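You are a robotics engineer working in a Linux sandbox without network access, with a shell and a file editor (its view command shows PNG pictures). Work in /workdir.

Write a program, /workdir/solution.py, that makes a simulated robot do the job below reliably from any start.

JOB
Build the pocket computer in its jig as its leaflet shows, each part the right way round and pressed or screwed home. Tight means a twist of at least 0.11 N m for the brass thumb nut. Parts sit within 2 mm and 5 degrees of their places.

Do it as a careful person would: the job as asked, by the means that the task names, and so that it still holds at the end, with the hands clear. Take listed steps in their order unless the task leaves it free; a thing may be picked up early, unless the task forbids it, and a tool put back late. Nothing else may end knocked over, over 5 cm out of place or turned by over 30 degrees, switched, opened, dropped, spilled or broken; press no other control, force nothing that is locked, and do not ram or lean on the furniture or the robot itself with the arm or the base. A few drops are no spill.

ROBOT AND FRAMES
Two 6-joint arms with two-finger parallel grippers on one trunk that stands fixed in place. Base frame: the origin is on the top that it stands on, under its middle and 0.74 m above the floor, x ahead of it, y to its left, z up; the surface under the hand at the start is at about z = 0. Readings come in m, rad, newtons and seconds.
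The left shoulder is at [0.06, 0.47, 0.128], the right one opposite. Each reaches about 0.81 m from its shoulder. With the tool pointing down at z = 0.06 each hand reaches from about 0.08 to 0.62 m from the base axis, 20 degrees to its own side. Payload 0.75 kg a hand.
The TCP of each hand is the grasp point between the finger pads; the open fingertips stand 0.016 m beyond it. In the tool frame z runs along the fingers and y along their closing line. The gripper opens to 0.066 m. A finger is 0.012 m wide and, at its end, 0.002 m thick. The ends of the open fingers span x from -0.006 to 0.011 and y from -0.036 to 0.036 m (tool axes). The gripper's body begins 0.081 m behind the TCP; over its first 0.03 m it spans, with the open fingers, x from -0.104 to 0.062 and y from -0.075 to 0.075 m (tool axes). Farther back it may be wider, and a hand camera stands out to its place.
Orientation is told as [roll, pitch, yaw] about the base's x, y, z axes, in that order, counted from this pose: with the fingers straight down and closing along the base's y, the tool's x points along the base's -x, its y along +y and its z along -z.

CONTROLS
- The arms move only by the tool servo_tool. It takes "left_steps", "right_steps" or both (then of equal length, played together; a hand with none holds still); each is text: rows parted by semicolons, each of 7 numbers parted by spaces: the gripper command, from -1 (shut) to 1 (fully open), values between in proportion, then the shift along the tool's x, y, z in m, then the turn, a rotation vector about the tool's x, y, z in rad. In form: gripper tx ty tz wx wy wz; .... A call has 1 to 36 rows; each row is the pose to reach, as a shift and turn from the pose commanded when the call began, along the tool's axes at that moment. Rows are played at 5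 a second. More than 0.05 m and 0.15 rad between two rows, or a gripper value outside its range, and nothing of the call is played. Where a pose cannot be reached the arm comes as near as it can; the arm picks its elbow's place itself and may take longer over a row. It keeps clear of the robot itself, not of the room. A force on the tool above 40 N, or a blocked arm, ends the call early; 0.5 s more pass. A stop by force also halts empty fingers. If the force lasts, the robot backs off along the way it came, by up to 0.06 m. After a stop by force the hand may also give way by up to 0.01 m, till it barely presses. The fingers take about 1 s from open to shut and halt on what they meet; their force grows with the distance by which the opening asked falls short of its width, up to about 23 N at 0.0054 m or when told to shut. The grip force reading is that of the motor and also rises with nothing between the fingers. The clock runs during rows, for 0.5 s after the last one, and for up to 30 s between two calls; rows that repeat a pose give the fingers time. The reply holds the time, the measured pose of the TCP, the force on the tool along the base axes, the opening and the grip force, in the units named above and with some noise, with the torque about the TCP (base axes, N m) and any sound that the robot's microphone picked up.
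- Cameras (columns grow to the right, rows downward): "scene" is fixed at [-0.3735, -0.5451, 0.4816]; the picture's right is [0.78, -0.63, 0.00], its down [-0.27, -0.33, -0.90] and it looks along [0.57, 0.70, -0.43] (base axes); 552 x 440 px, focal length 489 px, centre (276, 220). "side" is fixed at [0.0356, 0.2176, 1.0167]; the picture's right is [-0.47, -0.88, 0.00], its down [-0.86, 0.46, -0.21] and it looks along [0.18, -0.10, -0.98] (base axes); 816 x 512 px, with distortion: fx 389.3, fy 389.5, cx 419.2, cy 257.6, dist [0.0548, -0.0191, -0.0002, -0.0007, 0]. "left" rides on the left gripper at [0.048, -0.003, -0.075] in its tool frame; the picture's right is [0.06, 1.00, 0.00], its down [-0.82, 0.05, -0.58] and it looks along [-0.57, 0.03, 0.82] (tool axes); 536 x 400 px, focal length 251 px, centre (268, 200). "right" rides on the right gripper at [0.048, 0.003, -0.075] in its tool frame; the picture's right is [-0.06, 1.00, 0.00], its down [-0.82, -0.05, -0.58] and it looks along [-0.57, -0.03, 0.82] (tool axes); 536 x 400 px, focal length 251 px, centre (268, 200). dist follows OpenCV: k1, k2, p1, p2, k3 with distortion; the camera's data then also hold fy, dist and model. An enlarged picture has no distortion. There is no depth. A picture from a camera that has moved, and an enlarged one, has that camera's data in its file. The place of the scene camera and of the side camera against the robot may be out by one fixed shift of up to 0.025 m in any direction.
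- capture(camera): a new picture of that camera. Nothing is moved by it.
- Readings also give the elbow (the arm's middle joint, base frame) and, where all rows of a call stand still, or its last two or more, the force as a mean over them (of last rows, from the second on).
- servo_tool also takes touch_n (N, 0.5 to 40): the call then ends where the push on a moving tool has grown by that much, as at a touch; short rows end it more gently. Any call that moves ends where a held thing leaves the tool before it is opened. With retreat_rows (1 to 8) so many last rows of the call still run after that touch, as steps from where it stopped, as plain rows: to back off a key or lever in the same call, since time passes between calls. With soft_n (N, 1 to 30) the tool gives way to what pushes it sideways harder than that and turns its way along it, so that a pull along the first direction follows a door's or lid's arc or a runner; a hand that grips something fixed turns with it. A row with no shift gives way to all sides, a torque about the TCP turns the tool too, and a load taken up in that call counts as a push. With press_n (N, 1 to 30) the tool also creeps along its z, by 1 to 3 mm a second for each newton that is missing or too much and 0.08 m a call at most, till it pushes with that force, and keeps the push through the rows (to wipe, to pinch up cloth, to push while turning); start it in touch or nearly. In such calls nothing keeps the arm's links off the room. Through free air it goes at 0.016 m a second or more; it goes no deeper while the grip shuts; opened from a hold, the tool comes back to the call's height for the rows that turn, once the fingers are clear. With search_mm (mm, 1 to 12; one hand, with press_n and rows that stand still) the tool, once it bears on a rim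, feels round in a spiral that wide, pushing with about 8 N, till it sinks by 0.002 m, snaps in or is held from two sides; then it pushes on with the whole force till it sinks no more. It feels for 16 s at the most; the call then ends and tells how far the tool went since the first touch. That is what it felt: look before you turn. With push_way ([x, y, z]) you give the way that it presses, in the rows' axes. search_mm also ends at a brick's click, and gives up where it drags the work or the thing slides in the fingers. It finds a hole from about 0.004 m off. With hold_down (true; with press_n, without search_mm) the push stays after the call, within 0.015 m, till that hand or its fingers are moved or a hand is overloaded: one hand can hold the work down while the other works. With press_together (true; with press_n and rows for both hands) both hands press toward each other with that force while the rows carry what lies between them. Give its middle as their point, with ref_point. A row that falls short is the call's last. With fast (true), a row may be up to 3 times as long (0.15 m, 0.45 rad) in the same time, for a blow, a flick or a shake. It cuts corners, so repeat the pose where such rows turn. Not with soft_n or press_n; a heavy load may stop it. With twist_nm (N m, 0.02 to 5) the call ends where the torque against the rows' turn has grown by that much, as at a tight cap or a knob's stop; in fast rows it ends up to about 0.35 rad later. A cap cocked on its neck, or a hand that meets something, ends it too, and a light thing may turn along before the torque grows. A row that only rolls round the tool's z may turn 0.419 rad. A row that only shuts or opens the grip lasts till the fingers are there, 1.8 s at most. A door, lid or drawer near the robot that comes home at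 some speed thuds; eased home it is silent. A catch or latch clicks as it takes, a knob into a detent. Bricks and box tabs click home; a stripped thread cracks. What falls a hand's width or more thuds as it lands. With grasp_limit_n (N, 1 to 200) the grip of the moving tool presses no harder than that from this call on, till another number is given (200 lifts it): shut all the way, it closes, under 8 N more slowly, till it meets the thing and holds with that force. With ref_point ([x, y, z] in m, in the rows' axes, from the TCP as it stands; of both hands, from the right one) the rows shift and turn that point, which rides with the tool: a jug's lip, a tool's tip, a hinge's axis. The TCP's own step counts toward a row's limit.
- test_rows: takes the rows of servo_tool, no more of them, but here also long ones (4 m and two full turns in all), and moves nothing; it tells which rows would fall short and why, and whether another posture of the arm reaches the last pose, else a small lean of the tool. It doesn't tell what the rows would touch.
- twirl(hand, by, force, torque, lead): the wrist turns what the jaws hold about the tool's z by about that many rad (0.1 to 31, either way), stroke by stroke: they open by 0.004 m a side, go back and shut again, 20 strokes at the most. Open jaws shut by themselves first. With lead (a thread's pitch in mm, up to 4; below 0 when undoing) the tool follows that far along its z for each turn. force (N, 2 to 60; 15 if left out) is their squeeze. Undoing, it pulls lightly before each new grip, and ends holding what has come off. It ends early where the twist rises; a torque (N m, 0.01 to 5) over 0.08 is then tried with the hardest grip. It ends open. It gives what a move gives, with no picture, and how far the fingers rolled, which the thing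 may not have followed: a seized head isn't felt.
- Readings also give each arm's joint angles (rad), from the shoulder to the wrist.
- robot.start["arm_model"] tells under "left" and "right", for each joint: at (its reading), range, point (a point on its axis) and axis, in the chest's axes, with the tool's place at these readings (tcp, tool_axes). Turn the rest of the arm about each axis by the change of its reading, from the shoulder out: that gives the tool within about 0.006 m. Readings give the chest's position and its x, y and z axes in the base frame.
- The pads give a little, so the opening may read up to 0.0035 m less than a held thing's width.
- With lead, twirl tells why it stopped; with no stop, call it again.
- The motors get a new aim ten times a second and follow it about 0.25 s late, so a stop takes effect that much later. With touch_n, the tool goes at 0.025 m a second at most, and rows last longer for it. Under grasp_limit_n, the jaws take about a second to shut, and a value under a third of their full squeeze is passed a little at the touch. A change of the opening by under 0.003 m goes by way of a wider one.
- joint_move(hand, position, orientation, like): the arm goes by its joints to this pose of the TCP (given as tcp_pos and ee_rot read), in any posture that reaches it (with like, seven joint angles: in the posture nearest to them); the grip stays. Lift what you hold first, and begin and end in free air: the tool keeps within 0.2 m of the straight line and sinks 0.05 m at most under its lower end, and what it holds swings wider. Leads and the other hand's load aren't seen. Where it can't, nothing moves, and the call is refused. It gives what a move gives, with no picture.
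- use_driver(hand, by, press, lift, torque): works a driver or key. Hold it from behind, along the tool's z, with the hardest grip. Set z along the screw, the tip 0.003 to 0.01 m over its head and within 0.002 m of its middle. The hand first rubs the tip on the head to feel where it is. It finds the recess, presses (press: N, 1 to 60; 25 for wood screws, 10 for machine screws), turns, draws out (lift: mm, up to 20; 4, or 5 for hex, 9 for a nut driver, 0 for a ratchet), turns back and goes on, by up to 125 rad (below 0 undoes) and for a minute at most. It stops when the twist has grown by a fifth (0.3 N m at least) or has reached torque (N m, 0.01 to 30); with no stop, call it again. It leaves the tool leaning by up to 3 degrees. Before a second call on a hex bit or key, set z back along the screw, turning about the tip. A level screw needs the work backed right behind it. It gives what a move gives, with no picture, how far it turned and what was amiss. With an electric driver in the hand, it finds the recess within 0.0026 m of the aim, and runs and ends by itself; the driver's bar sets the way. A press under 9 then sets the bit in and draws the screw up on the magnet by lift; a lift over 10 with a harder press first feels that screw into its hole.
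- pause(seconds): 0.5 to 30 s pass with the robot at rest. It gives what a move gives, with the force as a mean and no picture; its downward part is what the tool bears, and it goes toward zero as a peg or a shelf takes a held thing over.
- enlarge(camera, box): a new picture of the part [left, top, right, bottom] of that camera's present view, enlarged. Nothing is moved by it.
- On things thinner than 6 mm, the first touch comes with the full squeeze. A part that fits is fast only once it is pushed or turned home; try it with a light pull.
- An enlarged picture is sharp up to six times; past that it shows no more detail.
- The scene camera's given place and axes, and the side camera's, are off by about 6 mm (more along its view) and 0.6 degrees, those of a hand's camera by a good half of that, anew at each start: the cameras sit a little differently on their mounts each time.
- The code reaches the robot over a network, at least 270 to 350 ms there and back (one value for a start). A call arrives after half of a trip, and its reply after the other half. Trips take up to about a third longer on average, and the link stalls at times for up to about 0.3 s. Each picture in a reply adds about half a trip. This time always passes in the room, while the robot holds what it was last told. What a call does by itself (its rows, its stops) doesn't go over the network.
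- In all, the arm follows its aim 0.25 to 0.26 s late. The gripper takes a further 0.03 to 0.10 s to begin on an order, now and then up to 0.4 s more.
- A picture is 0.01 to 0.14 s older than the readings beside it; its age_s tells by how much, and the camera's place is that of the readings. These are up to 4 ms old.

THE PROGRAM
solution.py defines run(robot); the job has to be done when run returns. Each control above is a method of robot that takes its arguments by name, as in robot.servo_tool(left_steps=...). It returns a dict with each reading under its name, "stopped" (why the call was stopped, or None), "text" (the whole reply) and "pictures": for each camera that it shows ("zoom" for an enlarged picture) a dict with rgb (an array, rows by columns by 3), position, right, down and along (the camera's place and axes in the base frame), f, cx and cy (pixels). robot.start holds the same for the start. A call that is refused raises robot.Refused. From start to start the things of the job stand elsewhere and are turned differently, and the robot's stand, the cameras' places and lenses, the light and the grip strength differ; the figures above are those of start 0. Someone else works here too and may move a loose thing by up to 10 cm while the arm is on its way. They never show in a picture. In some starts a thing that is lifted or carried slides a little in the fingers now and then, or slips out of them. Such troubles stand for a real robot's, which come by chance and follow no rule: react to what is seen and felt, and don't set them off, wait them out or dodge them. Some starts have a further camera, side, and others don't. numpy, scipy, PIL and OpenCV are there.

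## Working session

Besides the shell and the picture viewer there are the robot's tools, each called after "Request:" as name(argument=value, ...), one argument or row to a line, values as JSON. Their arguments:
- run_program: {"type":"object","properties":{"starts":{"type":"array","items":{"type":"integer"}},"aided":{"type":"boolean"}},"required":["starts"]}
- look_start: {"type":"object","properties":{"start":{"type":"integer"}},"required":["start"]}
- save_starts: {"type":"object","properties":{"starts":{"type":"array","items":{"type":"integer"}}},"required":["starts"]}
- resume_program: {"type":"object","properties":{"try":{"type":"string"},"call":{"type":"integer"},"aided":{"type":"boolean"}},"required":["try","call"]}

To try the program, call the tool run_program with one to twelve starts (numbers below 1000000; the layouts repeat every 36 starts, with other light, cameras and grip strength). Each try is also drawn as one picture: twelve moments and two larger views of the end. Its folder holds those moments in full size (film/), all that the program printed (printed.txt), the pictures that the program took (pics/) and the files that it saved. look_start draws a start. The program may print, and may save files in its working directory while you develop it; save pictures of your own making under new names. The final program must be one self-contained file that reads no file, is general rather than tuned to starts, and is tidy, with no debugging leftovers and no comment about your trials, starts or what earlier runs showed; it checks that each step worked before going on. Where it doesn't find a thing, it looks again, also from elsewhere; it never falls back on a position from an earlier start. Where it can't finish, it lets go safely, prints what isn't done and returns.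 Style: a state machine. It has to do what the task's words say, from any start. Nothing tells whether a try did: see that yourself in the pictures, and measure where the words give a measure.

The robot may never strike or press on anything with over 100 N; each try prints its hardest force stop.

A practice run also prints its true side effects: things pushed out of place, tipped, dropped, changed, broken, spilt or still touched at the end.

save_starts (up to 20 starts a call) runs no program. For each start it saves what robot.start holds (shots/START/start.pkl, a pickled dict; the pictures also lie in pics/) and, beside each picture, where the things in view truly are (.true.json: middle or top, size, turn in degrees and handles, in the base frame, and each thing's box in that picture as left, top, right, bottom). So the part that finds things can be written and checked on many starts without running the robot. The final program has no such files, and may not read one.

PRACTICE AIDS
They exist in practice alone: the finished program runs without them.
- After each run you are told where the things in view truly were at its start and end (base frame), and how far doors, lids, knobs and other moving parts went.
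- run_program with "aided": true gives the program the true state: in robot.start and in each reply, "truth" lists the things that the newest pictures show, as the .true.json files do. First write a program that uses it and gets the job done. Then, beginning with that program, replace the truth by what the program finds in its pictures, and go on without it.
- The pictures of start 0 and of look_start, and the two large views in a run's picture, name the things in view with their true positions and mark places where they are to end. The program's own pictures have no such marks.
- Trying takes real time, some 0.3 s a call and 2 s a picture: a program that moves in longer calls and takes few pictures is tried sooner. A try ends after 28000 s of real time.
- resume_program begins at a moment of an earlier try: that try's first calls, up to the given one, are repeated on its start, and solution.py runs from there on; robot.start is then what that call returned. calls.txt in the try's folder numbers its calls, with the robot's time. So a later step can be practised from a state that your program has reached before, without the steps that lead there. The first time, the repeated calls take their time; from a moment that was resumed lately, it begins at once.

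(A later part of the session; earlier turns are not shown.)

```bash
cd /workdir/dev; cat bench.py finder.py
```

```text
from finder import *

# ---------------------------------------------------------------------------- the bench

HAND_SPHERES = np.array([(0, y, -88, 30) for y in (-55, -27, 0, 27, 55)] + [
    (48, 0, -82, 18), (-80, 0, -108, 32), (-45, 0, -112, 26), (0, 0, -135, 35), (0, 0, -185, 40)]) * MM
FINGER_SPHERES = np.array([(2, 18, -48, 26), (3, 9, -14, 15), (4, 3, 9, 7)]) * MM
MAST = [((0, 0, 0), (0, 0, 0.02), 0.044), ((0, 0, 0.02), (0, 0, 0.07), 0.034), ((0, 0, 0.08), (-0.17, 0, 0.55), 0.021)]
SIGHT_LINE = np.array([-0.24, 0.0, 0.97])       # in the tool's frame: the camera's clear view past the fingers
ARM_ERRORS = np.r_[np.array([1.8, 0.5, 0.5, 3.5, 2.5, 2.0]) * DEG, [4 * MM] * 3, [0.3 * DEG] * 3, [2 * MM] * 3]


def upright(x, y, z, yaw=0.0):
    """The tool's pose with the fingers straight down."""
    return flat_pose(x, y, z, yaw) @ pose(TOOL_DOWN)


def raised(place, height):
    return pose(None, UP * height) @ place


def camera_doubt(place, shift_mm, turn_deg):
    """Covariance of a thing's pose in a camera's frame that comes from not knowing the camera's pose."""
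    carry = adjoint(inv(place))
    return carry @ spread(shift_mm, turn_deg) @ carry.T


def segment_distance(points, start, end):
    start, way = np.array(start), np.subtract(end, start)
    return norm(points - start - np.clip((points - start) @ way / (way @ way), 0, 1)[:, None] * way, axis=1)


class Thing:
    """Something on the bench; `period` is the turn after which it looks the same."""

    def __init__(self, name, shape, period=2 * math.pi):
        self.name, self.shape, self.period = name, shape, period
        self.pattern = Pattern(shape, period)
        self.place = None


class Bench:
    """What is known of the workplace, and safe motion and seeing within it."""

    def __init__(self, robot):
        self.arms = [Arm(robot, "left"), Arm(robot, "right")]
        self.jig = Thing("jig", Shape(jig_shape().solids + shell_shape().solids))
        self.leaflet = Thing("leaflet", leaflet_shape())
        self.sightings, self.finger_fits = [], []

    # -- moving safely

    def clearance(self, arm, posture, opening=OPEN, load=None, floor=-1.0):
        """The least distance of a hand and the points that it carries from anything tall."""
        tool, joints, _ = arm.chain.forward(posture + arm.errors[:6])
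        fingers = FINGER_SPHERES + (0, opening / 2, 0, 0)
        spheres = np.vstack([HAND_SPHERES, fingers, fingers * (1, -1, 1, 1)])
        if load is not None:
            spheres = np.vstack([spheres, np.c_[load, np.zeros(len(load))]])
        centres, foot = apply(tool, spheres[:, :3]), joints[1] * (1, 1, 0)
        rods = MAST + [(foot, joints[1], 0.06), (joints[1], joints[2], 0.03)]
        gaps = [segment_distance(centres, start, end) - radius for start, end, radius in rods]
        gaps.append(centres[:, 2] - floor)
        if self.leaflet.place is None:
            gaps.append(np.maximum((0.44 - centres[:, 0]) * 0.866 + centres[:, 2] * 0.5, centres[:, 2] - 0.27))
        else:
            x, y, z = apply(inv(self.leaflet.place), centres).T
            gaps.append(norm(np.maximum([z * 0.5 - y * 0.866, abs(x) - 0.21, z - 0.265, y - 0.2], 0), axis=0))
        return (np.min(gaps, 0) - spheres[:, 3]).min()

    def route(self, arm, goal, load=None):
        """Postures that lead to a goal over the parts and clear of the mast and the leaflet."""
        start = arm.posture
        height = max(arm.tool()[2, 3], arm.tool(goal)[2, 3], 0.12)
        hub = arm.solve(upright(0.25, 0.22 * arm.side, min(height, 0.24)))
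        routes = [[goal], [np.r_[start[:5], goal[5]], goal], [np.r_[goal[:5], start[5]], goal],
                  [np.r_[hub[:5], (start[5] + goal[5]) / 2], goal],
                  [np.r_[hub[:5], start[5]], np.r_[hub[:5], goal[5]], goal]]

        def room(postures):
            return min(self.clearance(arm, posture, arm.opening, load, 0.035) for posture in postures)

        enough = min(0.02, room([start, goal]) - 0.002)
        return max(routes, key=lambda way: min(enough, room(np.vstack(
            [np.linspace(a, b, 14) for a, b in zip([start] + way, way)]))))

    def travel(self, arm, goal, load=None):
        """Takes a hand to a posture, after moving the other one out of its way."""
        if goal is None:
            raise Setback(f"a place is out of the {arm.hand} arm's reach")
        other = self.arms[arm is self.arms[0]]
        if other.tool()[1, 3] * other.side < 0.34 and not self.parking(arm, goal):
            self.park(other)
        arm.glide(self.route(arm, goal, load))

    def parking(self, arm, goal):
        return arm.tool(goal)[1, 3] * arm.side > 0.34 and arm.tool(goal)[2, 3] > 0.19

    def park(self, arm):
        goal = arm.solve(upright(0.26, 0.38 * arm.side, 0.2))
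        self.travel(arm, goal)

    def viewpoint(self, arm, point, distance, yaw=0.0):
        """A posture from which the camera has a clear view of a point, as nearly from above as it can."""
        outward = point[:2] - arm.chain.points[0, :2]
        axis = np.r_[outward[1], -outward[0], 0] / norm(outward)
        for lean in (0, 12, 24, 36, 48):
            for swing in (0, 30, -30, 60, -60, 90, -90, 135, -135, 180):
                rotation = turn(axis * lean * DEG) @ upright(0, 0, 0, yaw + swing * DEG)[:3, :3]
                posture = arm.solve(pose(rotation, point - rotation @ (arm.mount()[:3, 3] + SIGHT_LINE * distance)))
                if posture is not None and self.clearance(arm, posture, floor=0.035) > 0.02:
                    return posture
        return None

    def look_at(self, arm, point, distance, yaw=0.0):
        posture = self.viewpoint(arm, np.array(point, float), distance, yaw)
        if posture is None:
            return None
        self.travel(arm, posture)
        return arm.look()

    # -- calibration

    def sight_jig(self, arm, view):
        """Fits the jig in a picture and improves the arm's calibration with it. False if it is not there."""
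        shape = self.jig.shape
        if any(sighting[0] is arm for sighting in self.sightings):
            guesses = [self.jig.place]
        else:
            matches = self.jig.pattern.matches(view, hidden_pixels(view, [view.fingers]), (0.1, -0.25), (0.4, 0.25), 3)
            guesses = [place @ flat_pose(0, 0, 0, yaw) for _, place in matches for yaw in (0, math.pi)]
        priors = [inv(view.place) @ guess for guess in guesses]
        fits = [fit([view], shape, prior, camera_doubt(prior, 3, 1) + spread((5, 5, 12), 3), [view.fingers])
                for prior in priors]
        best = max(fits, key=lambda found: found.support, default=None)
        if best is None or best.support < 0.72 or best.count < 120:
            return False
        if self.jig.place is None:
            seen = view.place @ best.place
            self.jig.place = flat_pose(*seen[:2, 3], 0, yaw_of(seen))
        self.sightings.append((arm, view.posture, best))
        self.calibrate()
        return True

    def sight_fingers(self, arm, view):
        """Fits the fingertips in a picture, which tells where the camera sits on the hand."""
        shape, place = view.fingers
        found = fit([view], shape, place, spread(3.5, 0.15))
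        if found.support > 0.6:
            self.finger_fits.append((arm, found))

    def calibrate(self):
        """Solves for the errors of both arms and the jig's place from all sightings."""
        prior = np.r_[ARM_ERRORS, ARM_ERRORS, 1, 1, 1] ** -2.0
        for _ in range(4):
            normal = np.diag(prior)
            pull = -prior * np.r_[self.arms[0].errors, self.arms[1].errors, 0, 0, 0]
            terms = []
            for arm, posture, found in self.sightings:
                _, points, axes = arm.chain.forward(posture + arm.errors[:6])
                tool, to_jig = arm.tool(posture), adjoint(inv(self.jig.place))
                twists = np.c_[np.cross(points + arm.errors[12:], axes), axes].T
                effect = -to_jig @ np.c_[twists, adjoint(tool), np.eye(6, 3)]
                terms.append((arm, effect, np.eye(6)[:, [0, 1, 5]],
                              pose_step(inv(self.jig.place) @ tool @ arm.mount() @ found.place),
                              4 * found.covariance + camera_doubt(found.place, 0.3, 0.08)))
            for arm, found in self.finger_fits:
                terms.append((arm, -np.eye(6, 15, 6), np.zeros((6, 3)), pose_step(arm.mount() @ found.place),
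                              4 * found.covariance + spread(0.1, (1, 1, 0.1))))
            for arm, effect, jig_effect, miss, covariance in terms:
                jacobian = np.c_[effect * (arm is self.arms[0]), effect * (arm is self.arms[1]), jig_effect]
                normal += jacobian.T @ inv(covariance) @ jacobian
                pull += jacobian.T @ inv(covariance) @ miss
            change = np.linalg.solve(normal, pull)
            for arm, part in zip(self.arms, (change[:15], change[15:30])):
                arm.errors += part
            self.jig.place = self.jig.place @ flat_pose(change[30], change[31], 0, change[32])

    def learn_arm(self, arm):
        """Calibrates an arm by looking at the jig from several sides."""
        first = (0.24, 0.04, 0) if self.jig.place is None else self.jig.place[:3, 3]
        for point in (first, (0.2, 0.12, 0), (0.2, -0.12, 0), (0.3, 0.0, 0)):
            view = self.look_at(arm, point, 0.33)
            if view is not None:
                self.sight_fingers(arm, view)
                view.fingers = (view.fingers[0], inv(arm.mount()))
                if self.sight_jig(arm, view):
                    break
        else:
            raise Setback("the jig was not found")
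        seen = 0
        for shift, distance, yaw in ((0.12, 0.3, 0), (0.0, 0.21, 80), (0.09, 0.22, 10), (-0.03, 0.2, -80), (0, 0.2, 0)):
            view = self.look_at(arm, self.jig.place[:3, 3] + (0, shift * arm.side, 0), distance, yaw * DEG)
            if view is not None:
                self.sight_fingers(arm, view)
                seen += self.sight_jig(arm, view)
        if seen < 3:
            raise Setback(f"the {arm.hand} camera could not make out the jig")

    def survey(self, arm):
        """Pictures of an arm's half of the bench."""
        points = [(x, 0.22 * arm.side, 0) for x in (0.0, 0.11, 0.22, 0.33, 0.44, 0.55)]
        return [view for view in (self.look_at(arm, point, 0.34) for point in points) if view is not None]
from arm import *

# ---------------------------------------------------------------------------- finding things


def shades(rgb):
    """Logarithmic brightness and two measures of hue."""
    opponent = rgb @ OPPONENT.T
    return np.concatenate([np.log(opponent[..., :1] + 20), opponent[..., 1:] / (opponent[..., :1] + 25)], -1)


def resemblance(shade, material):
    """How much shades look like a material, from 0 to 1."""
    expected = shades(np.array(COLOURS[material], np.float32))
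    saturation = norm(expected[1:])
    along = expected[1:] / saturation if saturation > 0.01 else np.array([1, 0], np.float32)
    brighter, hue = shade[..., 0] - expected[0], shade[..., 1:] - expected[1:]
    distance = ((brighter / 0.33) ** 2 + (hue @ along / (0.07 + 0.35 * saturation)) ** 2
                + (hue @ (along[::-1] * (1, -1)) / (0.07 + 0.15 * saturation)) ** 2)
    return (1 / (1 + (distance / 4) ** 2)).astype(np.float32)


class Pattern:
    """A shape as seen from above, for finding it in a picture that is mapped onto the bench."""

    def __init__(self, shape, period):
        self.radius = norm(shape.corners[:, :2], axis=1).max()
        self.cell = np.clip(self.radius / 14, 1.3 * MM, 3 * MM)
        self.half = int((self.radius + 0.012) / self.cell) + 1
        axis = np.arange(-self.half, self.half + 1) * self.cell
        x, y = np.meshgrid(axis, axis)
        depth, _, solid, _ = cast([(shape, pose(np.diag([1.0, -1, -1]), (0, 0, 5)))],
                                  np.c_[x.ravel() / 5, -y.ravel() / 5, np.ones(x.size)])
        self.height = np.median(5 - depth[solid >= 0])
        material = np.array([s.material for s in shape.solids] + ["table"])[solid].reshape(x.shape)
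        gap = cv2.distanceTransform((material == "table").astype(np.uint8), cv2.DIST_L2, 3) * self.cell
        masks = {name: material == name for name in set(material.ravel()) - {"table"}}
        self.materials = sorted(masks, key=lambda name: -masks[name].sum())[:3]
        shares = np.array([masks[name].sum() for name in self.materials]) ** 0.5
        layers = [masks[name] / masks[name].sum() * 0.65 * share / shares.sum()
                  for name, share in zip(self.materials, shares)]
        rim = (gap > 0.002 + 0.15 * self.height) & (gap < 0.008 + 0.3 * self.height)
        self.materials.append("table")
        self.layers = np.dstack(layers + [0.35 * rim / rim.sum()]).astype(np.float32)
        count = max(1, int(period * self.radius / (2.5 * self.cell)))
        self.yaws = np.arange(count) * period / count

    def matches(self, view, hidden, low, high, count, level=0.0):
        """The best poses between two corners, at a level above the bench."""
        x, y = np.meshgrid(*[np.arange(a - self.half * self.cell, b + self.half * self.cell, self.cell)
                             for a, b in zip(low, high)])
        pixels = view.project(apply(inv(view.place), np.dstack([x, y, np.full_like(x, level + self.height)])))
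        seen = view.shows(pixels, 0) & (sample(hidden, pixels / 4)[..., 0] < 0.5)
        if seen.sum() < 50:
            return []
        left, top, width, height = cv2.boundingRect(seen.astype(np.uint8))
        crop = np.s_[max(top - self.half, 0):top + height + self.half, max(left - self.half, 0):left + width + self.half]
        x, y, pixels, seen = x[crop], y[crop], pixels[crop], seen[crop]
        if min(x.shape) <= 2 * self.half:
            return []
        shade = shades(sample(view.rgb, pixels))
        maps = np.dstack([np.where(seen, resemblance(shade, name), np.float32(0.35)) for name in self.materials])
        scores = np.array([cv2.matchTemplate(maps, cv2.warpAffine(
            self.layers, cv2.getRotationMatrix2D((self.half, self.half), -yaw / DEG, 1), self.layers.shape[:2]),
            cv2.TM_CCORR) for yaw in self.yaws])
        best, found = scores.max(0), []
        while len(found) < count and best.max() > 0.5:
            row, column = np.unravel_index(best.argmax(), best.shape)
            middle = row + self.half, column + self.half
            yaw = self.yaws[scores[:, row, column].argmax()]
            found.append((best.max(), flat_pose(x[middle], y[middle], level, yaw)))
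            cv2.circle(best, (int(column), int(row)), int(0.7 * self.radius / self.cell), 0, -1)
        return found


def hidden_pixels(view, bodies):
    """Where bodies cover the picture, at a quarter of its size."""
    columns, rows = np.meshgrid(*[np.arange(0, size, 4) for size in view.size])
    covered = cast(bodies, view.rays(np.c_[columns.ravel(), rows.ravel()]))[1] >= 0
    return covered.reshape(rows.shape).astype(np.float32)


def likeness(view, shape, place, others):
    """How well the picture has the shape's colours, and what share of the shape is in sight."""
    outline = view.project(apply(place, shape.corners))
    low, high = np.maximum(outline.min(0), -view.size), np.minimum(outline.max(0), 2 * view.size)
    step = max(math.sqrt(max(np.prod(high - low), 1) / 4000), 0.7)
    pixels = np.dstack(np.meshgrid(*[np.arange(a, b, step) for a, b in zip(low, high)])).reshape(-1, 2)
    depth, _, solid, _ = cast([(shape, place)], view.rays(pixels))
    shown = np.flatnonzero((solid >= 0) & view.shows(pixels, 0))
    shown = shown[cast(others, view.rays(pixels[shown]))[0] > depth[shown]]
    if len(shown) < 10:
        return 0.0, 0.0
    shade = shades(sample(view.rgb, pixels[shown]))
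    material = np.array([s.material for s in shape.solids])[solid[shown]]
    names, counts = np.unique(material, return_counts=True)
    means = [resemblance(shade[material == name], name).mean() + 0.1 for name in names]
    weights = counts ** 0.5 * np.minimum(counts * step ** 2 / 60, 1)
    return math.exp(np.average(np.log(means), weights=weights)) - 0.1, len(shown) / (solid >= 0).sum()


def facing(view, shape, place, others):
    """From 1 where a shape's orange or red mark shows on the expected side, to -1 where it shows on the other."""
    marks = [solid for solid in shape.solids if solid.material in ("orange", "red")]
    if not marks:
        return 1.0
    middle = np.r_[marks[0].corners.mean(0)[:2], marks[0].corners[:, 2].max()]
    patch = middle + np.array([(x, y, 0) for x in range(-3, 4) for y in range(-3, 4)]) * MM
    votes = []
    for side in (1, -1):
        points = apply(place, patch * (side, side, 1))
        pixels = view.project(points)
        if view.shows(pixels).all() and (cast(others, view.rays(pixels))[0] > points[:, 2]).all():
            rgb = sample(view.rgb, pixels)
            redness = np.percentile((rgb[:, 0] - rgb[:, 2]) / (rgb.mean(1) + 25), 85)
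            votes.append(side * np.clip((redness - 0.42) / 0.12, -1, 1))
    return np.mean(votes) if votes else 0.0
```

```bash
cd /workdir/dev; cat solids.py vision.py models.py
```

```text
from geom import *

# ---------------------------------------------------------------------------- solids

COLOURS = {
    "table": (180, 180, 180), "jig": (108, 107, 112), "black": (58, 56, 57), "glass": (30, 27, 27),
    "finger": (38, 37, 35), "green": (72, 100, 58), "pcb": (58, 122, 80), "blue": (48, 68, 128),
    "orange": (230, 115, 55), "red": (195, 50, 42), "purple": (115, 60, 160), "brass": (200, 150, 55),
    "copper": (200, 115, 60), "metal": (175, 170, 165), "cream": (220, 208, 180), "grille": (76, 73, 75),
    "paper": (215, 208, 195), "bore": (95, 68, 25),
}


class Solid:
    """A convex prism or frustum, given in mm. Edges of a plain solid are not used for fitting."""

    def __init__(self, lower, upper, colour, plain=False):
        self.material, self.colour, self.plain = colour, np.array(COLOURS[colour], float), plain
        lower, upper = np.array(lower, float) * MM, np.array(upper, float) * MM
        self.corners = np.vstack([lower, upper])
        lower_next, upper_next = np.roll(lower, -1, 0), np.roll(upper, -1, 0)
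        sides = np.cross(upper_next - lower, upper - lower_next)
        caps = [np.cross(ring, np.roll(ring, -1, 0)).sum(0) for ring in (lower, upper)]
        normals, anchors = np.vstack([sides, caps]), np.vstack([lower, lower[0], upper[0]])
        normals /= norm(normals, axis=1, keepdims=True)
        normals *= np.sign(((anchors - self.corners.mean(0)) * normals).sum(1))[:, None]
        self.normals, self.offsets = normals, (normals * anchors).sum(1)
        count = len(lower)
        sides = normals[:count]
        self.edges = np.stack([
            np.vstack([lower, upper, lower]), np.vstack([lower_next, upper_next, upper]), np.vstack([sides] * 3),
            np.vstack([np.tile(normals[-2], (count, 1)), np.tile(normals[-1], (count, 1)), np.roll(sides, 1, 0)]),
        ], 1)

    def moved(self, place):
        return Solid(*np.split(apply(place, self.corners) / MM, 2), self.material, self.plain)


def prism(outline, z0, z1, colour, plain=False):
    return Solid([(x, y, z0) for x, y in outline], [(x, y, z1) for x, y in outline], colour, plain)


def box(x, y, length, width, z0, z1, colour, radius=0.0, plain=False):
    angles = np.arange(4) * 30 * DEG if radius else [0.0]
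    outline = [(x + sx * (length / 2 - radius) + radius * math.cos(a + k * 90 * DEG),
                y + sy * (width / 2 - radius) + radius * math.sin(a + k * 90 * DEG))
               for k, (sx, sy) in enumerate([(1, 1), (-1, 1), (-1, -1), (1, -1)]) for a in angles]
    return prism(outline, z0, z1, colour, plain)


def circle(diameter):
    angles = np.arange(32) * math.pi / 16
    return np.c_[np.cos(angles), np.sin(angles)] * diameter / 2


def disc(x, y, diameter, z0, z1, colour, plain=False):
    return prism(circle(diameter) + (x, y), z0, z1, colour, plain)


def rod(x0, x1, z, diameter, colour):
    return Solid(*[[(x, a, z + b) for a, b in circle(diameter)] for x in (x0, x1)], colour)


class Shape:
    """Solids that move together."""

    def __init__(self, solids):
        self.solids = solids
        shown = [(index, solid) for index, solid in enumerate(solids) if not solid.plain]
        self.edges = np.concatenate([solid.edges for _, solid in shown])
        self.edge_owner = np.concatenate([[index] * len(solid.edges) for index, solid in shown])
        corners = np.vstack([solid.corners for solid in solids])
        self.low, self.high = corners.min(0), corners.max(0)
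        self.middle = (self.low + self.high) / 2
        self.corners = np.array([(x, y, z) for x in (self.low[0], self.high[0])
                                 for y in (self.low[1], self.high[1]) for z in (self.low[2], self.high[2])])

    def distance(self, points, enough=0.02):
        """About the least distance of points from the shape, up to `enough`."""
        points = points[(np.maximum(self.low - points, points - self.high) < enough).all(1)]
        if not len(points):
            return enough
        return min(enough, *((points @ solid.normals.T - solid.offsets).max(1).min() for solid in self.solids))


def rays_towards(corners, rays, among):
    """Those of the rays that may hit a body with these corners."""
    if corners[:, 2].max() < 0.005:
        return among[:0]
    if corners[:, 2].min() < 0.005:
        return among
    flat = corners[:, :2] / corners[:, 2:]
    (x0, y0), (x1, y1), (x, y) = flat.min(0), flat.max(0), rays[among, :2].T
    return among[(x > x0) & (x < x1) & (y > y0) & (y < y1)]


def cast(bodies, rays):
    """First hit of rays (x, y, 1) from a camera on bodies [(shape, pose in the camera's frame)].

    Gives its depth, the index of the body, that of the solid, and the shaded colour."""
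    depth, body_hit, solid_hit = np.full(len(rays), np.inf), np.full(len(rays), -1), np.full(len(rays), -1)
    colour = np.tile(np.array(COLOURS["table"], float), (len(rays), 1))
    for body, (shape, place) in enumerate(bodies):
        among = rays_towards(apply(place, shape.corners), rays, np.arange(len(rays)))
        origin, directions = inv(place)[:3, 3], rays @ place[:3, :3]
        for index, solid in enumerate(shape.solids if len(among) else ()):
            near = rays_towards(apply(place, solid.corners), rays, among)
            if not len(near):
                continue
            slope = directions[near] @ solid.normals.T + 1e-12
            reach = (solid.offsets - solid.normals @ origin) / slope
            entries = np.where(slope < 0, reach, -np.inf)
            entry, face = entries.max(1), entries.argmax(1)
            hit = (entry < np.where(slope > 0, reach, np.inf).min(1)) & (entry > 0) & (entry < depth[near])
            near = near[hit]
            depth[near], body_hit[near], solid_hit[near] = entry[hit], body, index
            colour[near] = solid.colour * (0.62 + 0.38 * solid.normals[face[hit], 2:])
    return depth, body_hit, solid_hit, colour
from solids import *

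# ---------------------------------------------------------------------------- pictures and model fitting

OPPONENT = np.array([[0.333, 0.333, 0.333], [0.8, -0.8, 0.0], [0.4, 0.4, -0.8]], np.float32)


def sample(image, points):
    """Interpolated image values at points [..., (column, row)]."""
    grid = points.reshape(len(points), -1, 2).astype(np.float32)
    values = cv2.remap(image, grid[..., 0], grid[..., 1], cv2.INTER_LINEAR, borderMode=cv2.BORDER_REPLICATE)
    return values.reshape(*points.shape[:-1], -1)


def table_colour(rgb):
    """The colour of the bench top, which is the commonest light grey in a picture."""
    pixels = cv2.resize(rgb, None, fx=0.25, fy=0.25, interpolation=cv2.INTER_AREA).reshape(-1, 3).astype(float)
    grey = pixels[(np.ptp(pixels, axis=1) < 0.25 * pixels.max(1))
                  & (pixels.mean(1) > 0.7 * np.percentile(pixels.mean(1), 85))]
    return np.median(grey if len(grey) > 50 else pixels, 0)


class View:
    """A picture, balanced so that the bench top has a standard grey."""

    def __init__(self, picture, white):
        self.rgb = picture["rgb"].astype(np.float32) * (np.array(COLOURS["table"]) / white).astype(np.float32)
        self.image = self.rgb @ OPPONENT.T
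        self.f, self.centre = picture["f"], np.array([picture["cx"], picture["cy"]]) - 0.5
        self.size = np.array(self.rgb.shape[1::-1])

    def project(self, points):
        return points[..., :2] / np.maximum(points[..., 2:], 0.005) * self.f + self.centre

    def rays(self, pixels):
        return np.c_[(pixels - self.centre) / self.f, np.ones(len(pixels))]

    def shows(self, pixels, margin=3):
        return ((pixels > margin) & (pixels < self.size - 1 - margin)).all(-1)


class Outline:
    """Points on those edges of a shape that a view should show, each with its expected contrast."""

    def __init__(self, view, shape, place, others, spacing=4.0, most=900):
        self.view = view
        start, end, face_a, face_b = shape.edges.transpose(1, 0, 2)
        sight = inv(place)[:3, 3] - start
        front_a, front_b = (face_a * sight).sum(1) > 0, (face_b * sight).sum(1) > 0
        crease = (face_a * face_b).sum(1) < 0.8
        length = norm(view.project(apply(place, start)) - view.project(apply(place, end)), axis=1)
        length = np.minimum(length, 1500) * ((front_a != front_b) | (front_a & crease))
        total = np.r_[0, np.cumsum(length)]
        along = np.arange(spacing / 2, total[-1], spacing)
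        edge = np.searchsorted(total, along, "right") - 1
        points = start[edge] + (end - start)[edge] * ((along - total[edge]) / length[edge])[:, None]
        seen = apply(place, points)
        keep = np.flatnonzero(view.shows(view.project(seen)) & (seen[:, 2] > 0.02))
        keep = keep[np.unique(np.linspace(0, len(keep) - 1, min(len(keep), 2 * most)).astype(int))]
        edge, points, seen = edge[keep], points[keep], seen[keep]
        pixels = view.project(seen)
        tangent = view.project(apply(place, points + 0.01 * (end - start)[edge])) - pixels
        normals = tangent[:, ::-1] * (1, -1) / (norm(tangent, axis=1, keepdims=True) + 1e-12)
        rays = view.rays(np.vstack([pixels + k * normals for k in (-0.3, 0.3, -2.0, 2.0)]))
        depth, body, solid, colour = (a.reshape(4, len(points), *a.shape[1:])
                                      for a in cast([(shape, place)] + others, rays))
        own = ((body[:2] == 0) & (solid[:2] == shape.edge_owner[edge])).any(0)
        open_sight = (depth[:2] > seen[:, 2] - 1.2 * MM).all(0)
        contrast = (colour[1] - colour[0]) @ OPPONENT.T
        strength = norm(contrast, axis=1)
        uncrowded = (norm(colour[2:] - colour[:2], axis=2) < 0.35 * strength + 6).all(0)
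        keep = own & open_sight & uncrowded & (strength > 12)
        self.points, self.normals, self.edge = points[keep], normals[keep], edge[keep]
        self.contrast = contrast[keep] / strength[keep, None]
        self.strength = strength[keep]

    def jacobian(self, place):
        """Pixels that each point moves along its normal for a small step of the shape."""
        seen = apply(place, self.points)
        gradient = np.c_[self.normals, -(self.normals * seen[:, :2]).sum(1) / seen[:, 2]] * self.view.f / seen[:, 2:]
        gradient = gradient @ place[:3, :3]
        return np.c_[gradient, np.cross(self.points, gradient)]

    def responses(self, place, reach):
        """How well the picture shows each edge at every half pixel up to `reach` pixels off, from 0 to 1."""
        offsets = np.arange(-2 * reach - 2, 2 * reach + 3) / 2
        pixels = self.view.project(apply(place, self.points))[:, None] + self.normals[:, None] * offsets[:, None]
        tangent = (self.normals[:, ::-1] * (1, -1))[:, None]
        profile = sum(sample(self.view.image, pixels + k * tangent) for k in (-1, 0, 1)) / 3
        change = profile[:, 4:] + profile[:, 3:-1] - profile[:, 1:-3] - profile[:, :-4]
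        size = norm(change, axis=2)
        match = np.maximum((change * self.contrast[:, None]).sum(2), 0) ** 2 / (size + 1e-6)
        return match / (match + 8 + 0.25 * self.strength[:, None])

    def offsets(self, place, reach):
        """Offset to the likeliest edge for each point, in pixels, and the trust in it."""
        response = self.responses(place, reach + 1)
        left, middle, right = response[:, :-2], response[:, 1:-1], response[:, 2:]
        where = (np.arange(middle.shape[1]) - middle.shape[1] // 2) / 2
        peaks = middle * ((middle >= left) & (middle > right))
        best = np.arange(len(peaks)), (peaks * np.exp(-(where / reach) ** 2)).argmax(1)
        bend = np.minimum(left[best] - 2 * middle[best] + right[best], -1e-6)
        fine = np.clip((left[best] - right[best]) / (4 * bend), -0.25, 0.25)
        return where[best[1]] + fine, np.clip(peaks[best] * 2.5 - 0.4, 0, 1)


class Fit:
    """A fitted pose, its covariance, the share of the edges that were found there, and their number."""

    def __init__(self, place, covariance, support, count):
        self.place, self.covariance, self.support, self.count = place, covariance, support, count


def search(view, shape, place, covariance, others):
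    """The pose within the given uncertainty at which the most edges show."""
    random = np.random.default_rng(0)
    root = np.linalg.cholesky(covariance + 1e-14 * np.eye(6))
    best, width = np.zeros(6), 1.0
    for _ in range(4):
        current = place @ step_pose(root @ best)
        outline = Outline(view, shape, current, others, 3.0, 350)
        if len(outline.points) < 12:
            break
        jacobian = outline.jacobian(current) @ root
        scatter = np.sqrt((jacobian ** 2).sum(1).mean()) * width
        reach = int(min(3 * scatter + 3, 70))
        response = outline.responses(current, reach).astype(np.float32)
        rows = np.arange(len(response))
        seeds, local = np.zeros((1, 6)), width
        for _ in range(4):
            blur = max(scatter * local / width * 0.25, 0.5)
            smooth = cv2.dilate(response, np.ones((1, 2 * int(blur) + 1), np.uint8))
            smooth = cv2.GaussianBlur(smooth, (6 * int(blur + 1) * 2 + 1, 1), 2 * blur)
            trials = seeds[random.integers(len(seeds), size=1200)] + random.normal(size=(1200, 6)) * local
            trials[:len(seeds)] = seeds
            columns = np.clip(np.rint(2 * (trials @ jacobian.T + reach)).astype(int), 0, 4 * reach)
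            scores = smooth[rows, columns].mean(1) - 0.002 * ((trials + best) ** 2).sum(1)
            seeds, local = trials[np.argsort(-scores)[:20]], local * 0.45
        best, width = best + seeds[0], width * 0.55
        if scatter < 4:
            break
    return place @ step_pose(root @ best)


def refine(views, shape, start, prior, covariance, others):
    """Least-squares fit of a shape's edges in views taken from one place, held by a prior pose."""
    place, prior_weight = start, inv(covariance)
    normal, support, count = prior_weight, 0.0, 0
    for reach, tolerance in ((4, 2.0), (3, 1.0), (2, 0.6)):
        outlines = [o for o in (Outline(view, shape, place, others) for view in views) if len(o.points) > 3]
        if not outlines:
            break
        scales = [math.sqrt(o.view.f / views[0].f) for o in outlines]
        found = [o.offsets(place, math.ceil(reach * scale)) for o, scale in zip(outlines, scales)]
        offset = np.concatenate([f[0] / scale for f, scale in zip(found, scales)])
        trust = np.concatenate([f[1] for f in found])
        jacobian = np.vstack([o.jacobian(place) / scale for o, scale in zip(outlines, scales)])
        away, step = pose_step(inv(prior) @ place), np.zeros(6)
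        for _ in range(8):
            miss = offset - jacobian @ step
            weight = trust / (1 + (miss / tolerance) ** 2) ** 2
            normal = jacobian.T @ (jacobian * weight[:, None]) + prior_weight
            step = np.linalg.solve(normal, jacobian.T @ (weight * offset) - prior_weight @ away)
        place = place @ step_pose(step)
        support, count = float(np.mean((trust > 0.2) & (abs(miss) < 0.9))), len(miss)
    return Fit(place, inv(normal), support, count)


def fit(views, shape, prior, covariance, others=()):
    others = list(others)
    return refine(views, shape, search(views[0], shape, prior, covariance, others), prior, covariance, others)
from solids import *

# ---------------------------------------------------------------------------- the kit
# Shapes are in mm with z = 0 at their foot. Seen as on the leaflet, x points right and y away.

SIDES = (-1, 1)
QUADRANTS = ((1, 1), (-1, 1), (-1, -1), (1, -1))
STUDS = (-62, 48)


def jig_shape():
    solids = [box(0, 0, 176, 154, 0, 5, "jig", 5)]
    for a in SIDES:
        solids += [box(99 * a, 0, 22, 24, 0, 3.8, "jig"), disc(100 * a, 0, 8.6, 3.8, 6.4, "metal", plain=True)]
    for a, b in QUADRANTS:
        solids += [box(78.6 * a, 59.6 * b, 6, 22, 5, 7.9, "jig"), box(67.6 * a, 67.6 * b, 16, 6, 5, 7.9, "jig")]
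    return Shape(solids)


def rack_shape():
    """The cell rack, in the jig's frame."""
    solids = [box(0, 130, 150, 34, 0, 4, "jig", 3), box(0, 130, 196, 24, 0, 3.8, "jig")]
    solids += [box(x * a, 130 + 10 * b, 4, 2, 4, 8, "jig") for x in (22, 58) for a, b in QUADRANTS]
    return Shape(solids + [disc(87 * a, 130, 8.6, 3.8, 6.4, "metal") for a in SIDES])


def shell_shape():
    """The back shell as it lies in the jig."""
    solids = [box(0, 0, 150, 128, 5, 8.9, "green", 2.5), box(0, -33, 116, 25, 8.9, 10.9, "black")]
    solids += [box(x, -33, 11.2, 14.4, 10.9, 11, "red") for x in (-8.5, 47.5)]
    for a in SIDES:
        solids += [disc(50 * a, 48, 8, 8.9, 12.9, "green"), disc(50 * a, 12, 8, 8.9, 12.9, "green"),
                   disc(50 * a, 48, 3.6, 12.9, 20, "jig", plain=True)]
    for a, b in QUADRANTS:
        solids += [box(x * a, -33 + 11.15 * b, 5.8, 2.8, 10.9, 20.3, "black") for x in (10, 46)]
    for x in (-56, 0, 56):
        solids += [box(x, -33, 5, 13, 10.9, 23, "black", plain=True), box(x, -33, 1.9, 12.3, 23, 26.1, "metal")]
    for x in STUDS:
        solids += [disc(x, 0, 6, 8.9, 25, "green", plain=True), disc(x, 0, 5.1, 25, 39, "metal"),
                   Solid([(x + a, b, 39) for a, b in circle(5.1)], [(x + a, b, 41) for a, b in circle(3.1)], "metal")]
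    return Shape(solids)


def board_shape():
    solids = [box(0, 0, 112, 50, 0, 2, "blue", 2), box(0, -22.5, 24, 5, 2, 9.1, "cream"),
              box(-53, -3, 4.1, 24.1, 2, 2.1, "orange")]
    for x, length in ((-28, 13.7), (0, 15.6), (28, 13.7)):
        solids += [box(x, 20.7, length, 9, 8.8, 9.1, "metal"), box(x, 20.7, length, 9, 2, 8.8, "grille", plain=True)]
    for a in SIDES:
        solids += [box(-28, -3 + 8.33 * a, 40.7, 2.05, 2, 4.7, "cream"), disc(50 * a, 18, 7.4, 2, 2.05, "brass"),
                   box(-28 + 19.33 * a, -3, 2.05, 14.6, 2, 4.7, "cream")]
    outer, inner = circle(21.2)[::2] + (30, -3), circle(17)[::2] + (30, -3)
    return Shape(solids + [prism([outer[k - 1], outer[k], inner[k], inner[k - 1]], 2, 5.5, "black") for k in range(16)])


def processor_shape():
    return Shape([box(0, 0, 44, 30, 3, 4.8, "pcb", 1.5), box(0, 0, 36, 14, 0, 3, "black", plain=True),
                  box(0, 0, 24, 24, 4.8, 7, "pcb", plain=True), box(0, 0, 22, 22, 7, 8, "metal"),
                  box(-20, 0, 4.2, 24.1, 4.8, 4.9, "orange")])


def sink_shape():
    return Shape([box(0, 0, 28, 28, 0, 4, "copper")]
                 + [box(6.25 * a, 6.25 * b, 3, 3, 4, 10, "copper") for a in range(-2, 3) for b in range(-2, 3)])


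def speaker_shape():
    return Shape([disc(0, 0, 28, 5, 12, "grille"), disc(0, 0, 16, 0, 5, "black")])


def cell_shape():
    return Shape([rod(-24.5, 15.2, 9, 18, "purple"), rod(15.2, 24, 9, 18, "red")])


def frame_shape():
    solids = [box(0, 0, 140.4, 16, 17.5, 23, "black"), box(68, 0, 12, 12.2, 23, 23.1, "orange")]
    for a in SIDES:
        solids += [box(0, 61.6 * a, 150, 4.8, 0, 23, "black"), box(72.6 * a, 0, 4.8, 118.4, 0, 23, "black")]
    return Shape(solids + [disc(x, 0, 5.9, 23, 23.05, "glass") for x in STUDS])


def nut_shape():
    return Shape([disc(0, 0, 15, 0, 11, "brass"), disc(0, 0, 5.55, 11, 11.05, "bore")])


def screen_shape():
    return Shape([box(0, 0, 150, 56, 4, 12, "green", 2.5), box(0, 0, 138, 44, 0, 4, "black", plain=True),
                  box(0, 2.1, 124.6, 42.1, 12, 12.1, "glass"), box(57.4, -23.6, 10.3, 3.4, 12, 12.1, "orange")])


def keyboard_shape():
    solids = [box(0, 0, 150, 56, 4.8, 11, "green", 2.5), box(0, 0, 138, 44, 0, 4.8, "black", plain=True)]
    for row in range(4):
        for column in range(12):
            if (row, column) != (0, 6):
                extra = 11.12 * ((row, column) == (0, 5))
                x, y = 0.6 + (column - 5.5) * 11.12 + extra / 2, (row - 1.5) * 11.63
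                rings = [[(x + a * (size + extra) / 2, y + b * size / 2, z) for a, b in QUADRANTS]
                         for size, z in ((9.15, 11), (8, 13))]
                solids.append(Solid(*rings, "orange" if (row, column) == (3, 0) else "cream"))
    return Shape(solids)


def leaflet_shape():
    """The leaning leaflet; its foot runs along x."""
    return Shape([Solid(*[[(210 * a, y + 2 * b + 2, z) for a, b in QUADRANTS] for y, z in ((0, 0), (153, 265))],
                        "paper")])


def finger_shape(opening):
    """Both fingers in the tool's frame."""
    solids = []
    for side in SIDES:
        def section(x0, x1, y0, y1, z):
            return [(x, side * (opening / MM / 2 + y), z) for x, y in ((x0, y0), (x1, y0), (x1, y1), (x0, y1))]
        middle = section(-11.1, 14.0, 2.6, 14.6, -12)
        solids += [Solid(section(-1.3, 8.7, -0.1, 1.65, 16), middle, "finger"),
                   Solid(middle, section(-28, 23, 7, 37, -60), "finger", plain=True),
                   Solid(section(0, 27, 5, 36, -36), section(-20, 30, 7, 40, -70), "finger", plain=True)]
    return Shape(solids)
```

```bash
cd /workdir; ls runs/ | tail -12; ls runs/014_start13/ck runs/014_start2/ck; cat show.sh; cat dev/lg.py dev/tr.py dev/base.py; grep -n "STATE\|SETBACK" runs/014_start13/out.txt | tail -40 | cut -c1-150
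```

```text
009_start0
010_start1
010_start13
011_start1
012_start13
012_start2
013_start1
013_start13
014_start1
014_start13
014_start2
014_start7
runs/014_start13/ck:
101.pkl
115.pkl
130.pkl
140.pkl
169.pkl
185.pkl
195.pkl
214.pkl
230.pkl
242.pkl
266.pkl
284.pkl
300.pkl
315.pkl
329.pkl
346.pkl
350.pkl
356.pkl
366.pkl
386.pkl
397.pkl
426.pkl
436.pkl
498.pkl
518.pkl
54.pkl
548.pkl
626.pkl
635.pkl
637.pkl
647.pkl
655.pkl
657.pkl
677.pkl
68.pkl
685.pkl
687.pkl
697.pkl
705.pkl
707.pkl
716.pkl
724.pkl
726.pkl
734.pkl
742.pkl
744.pkl
754.pkl
762.pkl
764.pkl
87.pkl
93.pkl
views54.pkl

runs/014_start2/ck:
117.pkl
127.pkl
141.pkl
148.pkl
158.pkl
181.pkl
198.pkl
208.pkl
229.pkl
245.pkl
255.pkl
274.pkl
290.pkl
300.pkl
319.pkl
335.pkl
345.pkl
365.pkl
382.pkl
392.pkl
410.pkl
426.pkl
440.pkl
53.pkl
67.pkl
85.pkl
95.pkl
views53.pkl
#!/bin/bash
# show.sh run pattern
cat /workdir/runs/$1/out.txt | tr -s ' ' | sed -E 's/(left|right) joints allow a turn[^]]*\]( \/ )?//; s/\| None \|//' | grep -E "$2" | cut -c1-${3:-220}
import pickle,sys
def extra(r): return ' / '.join(l for l in r.get('text','').split('\n') if l and not l.startswith(('left_','right_','time_s','chest')) and 'joints allow' not in l)
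if __name__=='__main__':
    L=pickle.load(open(f'/workdir/runs/{sys.argv[1]}/log.pkl','rb'))
    for n in map(int,sys.argv[2:]):
        c=L[n]; h='left' if 'left' in str(c[1]) else 'right'
        print(n,c[0],h,c[2].get(h+'_joint angles'),c[2].get(h+'_tcp_pos'),c[2].get(h+'_ee_rot'),c[2].get('refused',''),extra(c[2])[:400])
import pickle,sys
L=pickle.load(open(f'/workdir/runs/{sys.argv[1]}/log.pkl','rb')); a,b=int(sys.argv[2]),int(sys.argv[3]); names=sys.argv[4:]
last=None
for n in range(a,min(b,len(L))):
    c=L[n]; r=c[2]
    if 'heard' in r: print(n,'HEARD',r['heard'],c[0],{k:str(v)[:70] for k,v in c[1].items() if k!='tag'})
    T=r.get('truth')
    if T:
        s=[(t['name'][-5:],t['centre'],t['yaw'],t['tilt']) for t in T if any(k in t['name'] for k in names)]
        if s and s!=last: print(n,*s); last=s
import numpy as np, cv2, time, pickle
from scipy.spatial.transform import Rotation as Rot
R0=np.diag([-1.,1,-1])
def Rof(e): return Rot.from_euler('xyz',e).as_matrix()@R0
def eof(R): return Rot.from_matrix(R@R0).as_euler('xyz')
def T_(R,p):
    T=np.eye(4);T[:3,:3]=R;T[:3,3]=p;return T
def rv(w): return Rot.from_rotvec(w).as_matrix()
def lg(R): return Rot.from_matrix(R).as_rotvec()
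inv=np.linalg.inv
class Log:
    """wraps robot; logs every call (pictures without pixels; they lie in pics/NNN_cam.png)"""
    def __init__(s,robot):
        s.robot=robot; s.log=[('start',{},robot.start)]; s.start=robot.start; s.Refused=robot.Refused; s.tag=None
    def __getattr__(s,n):
        def f(**k):
            try: r=getattr(s.robot,n)(**k)
            except s.Refused as e:
                s.log.append((n,dict(k,tag=s.tag),dict(refused=str(e)))); raise
            c=dict(r); c['pictures']={a:{x:y for x,y in p.items() if x!='rgb'} for a,p in (r.get('pictures') or {}).items()}
            s.log.append((n,dict(k,tag=s.tag),c)); return r
        return f
    def save(s): pickle.dump(s.log,open('log.pkl','wb'))
600:#518 STATE State.INSERT brass thumb nut 
655:#548 STATE State.SCREW brass thumb nut 
716:#626 SETBACK stopped in row 5 (right hand): the held thing left the tool; the commanded pose is now the measured one 
717:#626 STATE State.RECOVER brass thumb nut 
718:#632 STATE State.FIND brass thumb nut 
720:#635 STATE State.PLAN brass thumb nut 
724:#637 STATE State.SCREW brass thumb nut 
732:#647 SETBACK stopped in row 7 (left hand): the held thing left the tool; the commanded pose is now the measured one 
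733:#647 STATE State.RECOVER brass thumb nut 
734:#653 STATE State.FIND brass thumb nut 
736:#655 STATE State.PLAN brass thumb nut 
740:#657 STATE State.SCREW brass thumb nut 
756:#677 SETBACK stopped in row 7 (left hand): the held thing left the tool; the commanded pose is now the measured one 
757:#677 STATE State.RECOVER brass thumb nut 
758:#683 STATE State.FIND brass thumb nut 
760:#685 STATE State.PLAN brass thumb nut 
764:#687 STATE State.SCREW brass thumb nut 
772:#697 SETBACK stopped in row 7 (left hand): the held thing left the tool; the commanded pose is now the measured one 
773:#697 STATE State.RECOVER brass thumb nut 
774:#703 STATE State.FIND brass thumb nut 
776:#705 STATE State.PLAN brass thumb nut 
780:#707 STATE State.SCREW brass thumb nut 
787:#716 SETBACK stopped in row 7 (left hand): the held thing left the tool; the commanded pose is now the measured one 
788:#716 STATE State.RECOVER brass thumb nut 
789:#722 STATE State.FIND brass thumb nut 
791:#724 STATE State.PLAN brass thumb nut 
795:#726 STATE State.SCREW brass thumb nut 
801:#734 SETBACK stopped in row 7 (left hand): the held thing left the tool; the commanded pose is now the measured one 
802:#734 STATE State.RECOVER brass thumb nut 
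803:#740 STATE State.FIND brass thumb nut 
805:#742 STATE State.PLAN brass thumb nut 
809:#744 STATE State.SCREW brass thumb nut 
817:#754 SETBACK stopped in row 7 (left hand): the held thing left the tool; the commanded pose is now the measured one 
818:#754 STATE State.RECOVER brass thumb nut 
819:#760 STATE State.FIND brass thumb nut 
821:#762 STATE State.PLAN brass thumb nut 
825:#764 STATE State.SCREW brass thumb nut 
833:#774 SETBACK stopped in row 7 (left hand): the held thing left the tool; the commanded pose is now the measured one 
834:#774 STATE State.GIVE_UP brass thumb nut 
835:#780 STATE State.FINISH brass thumb nut 
```

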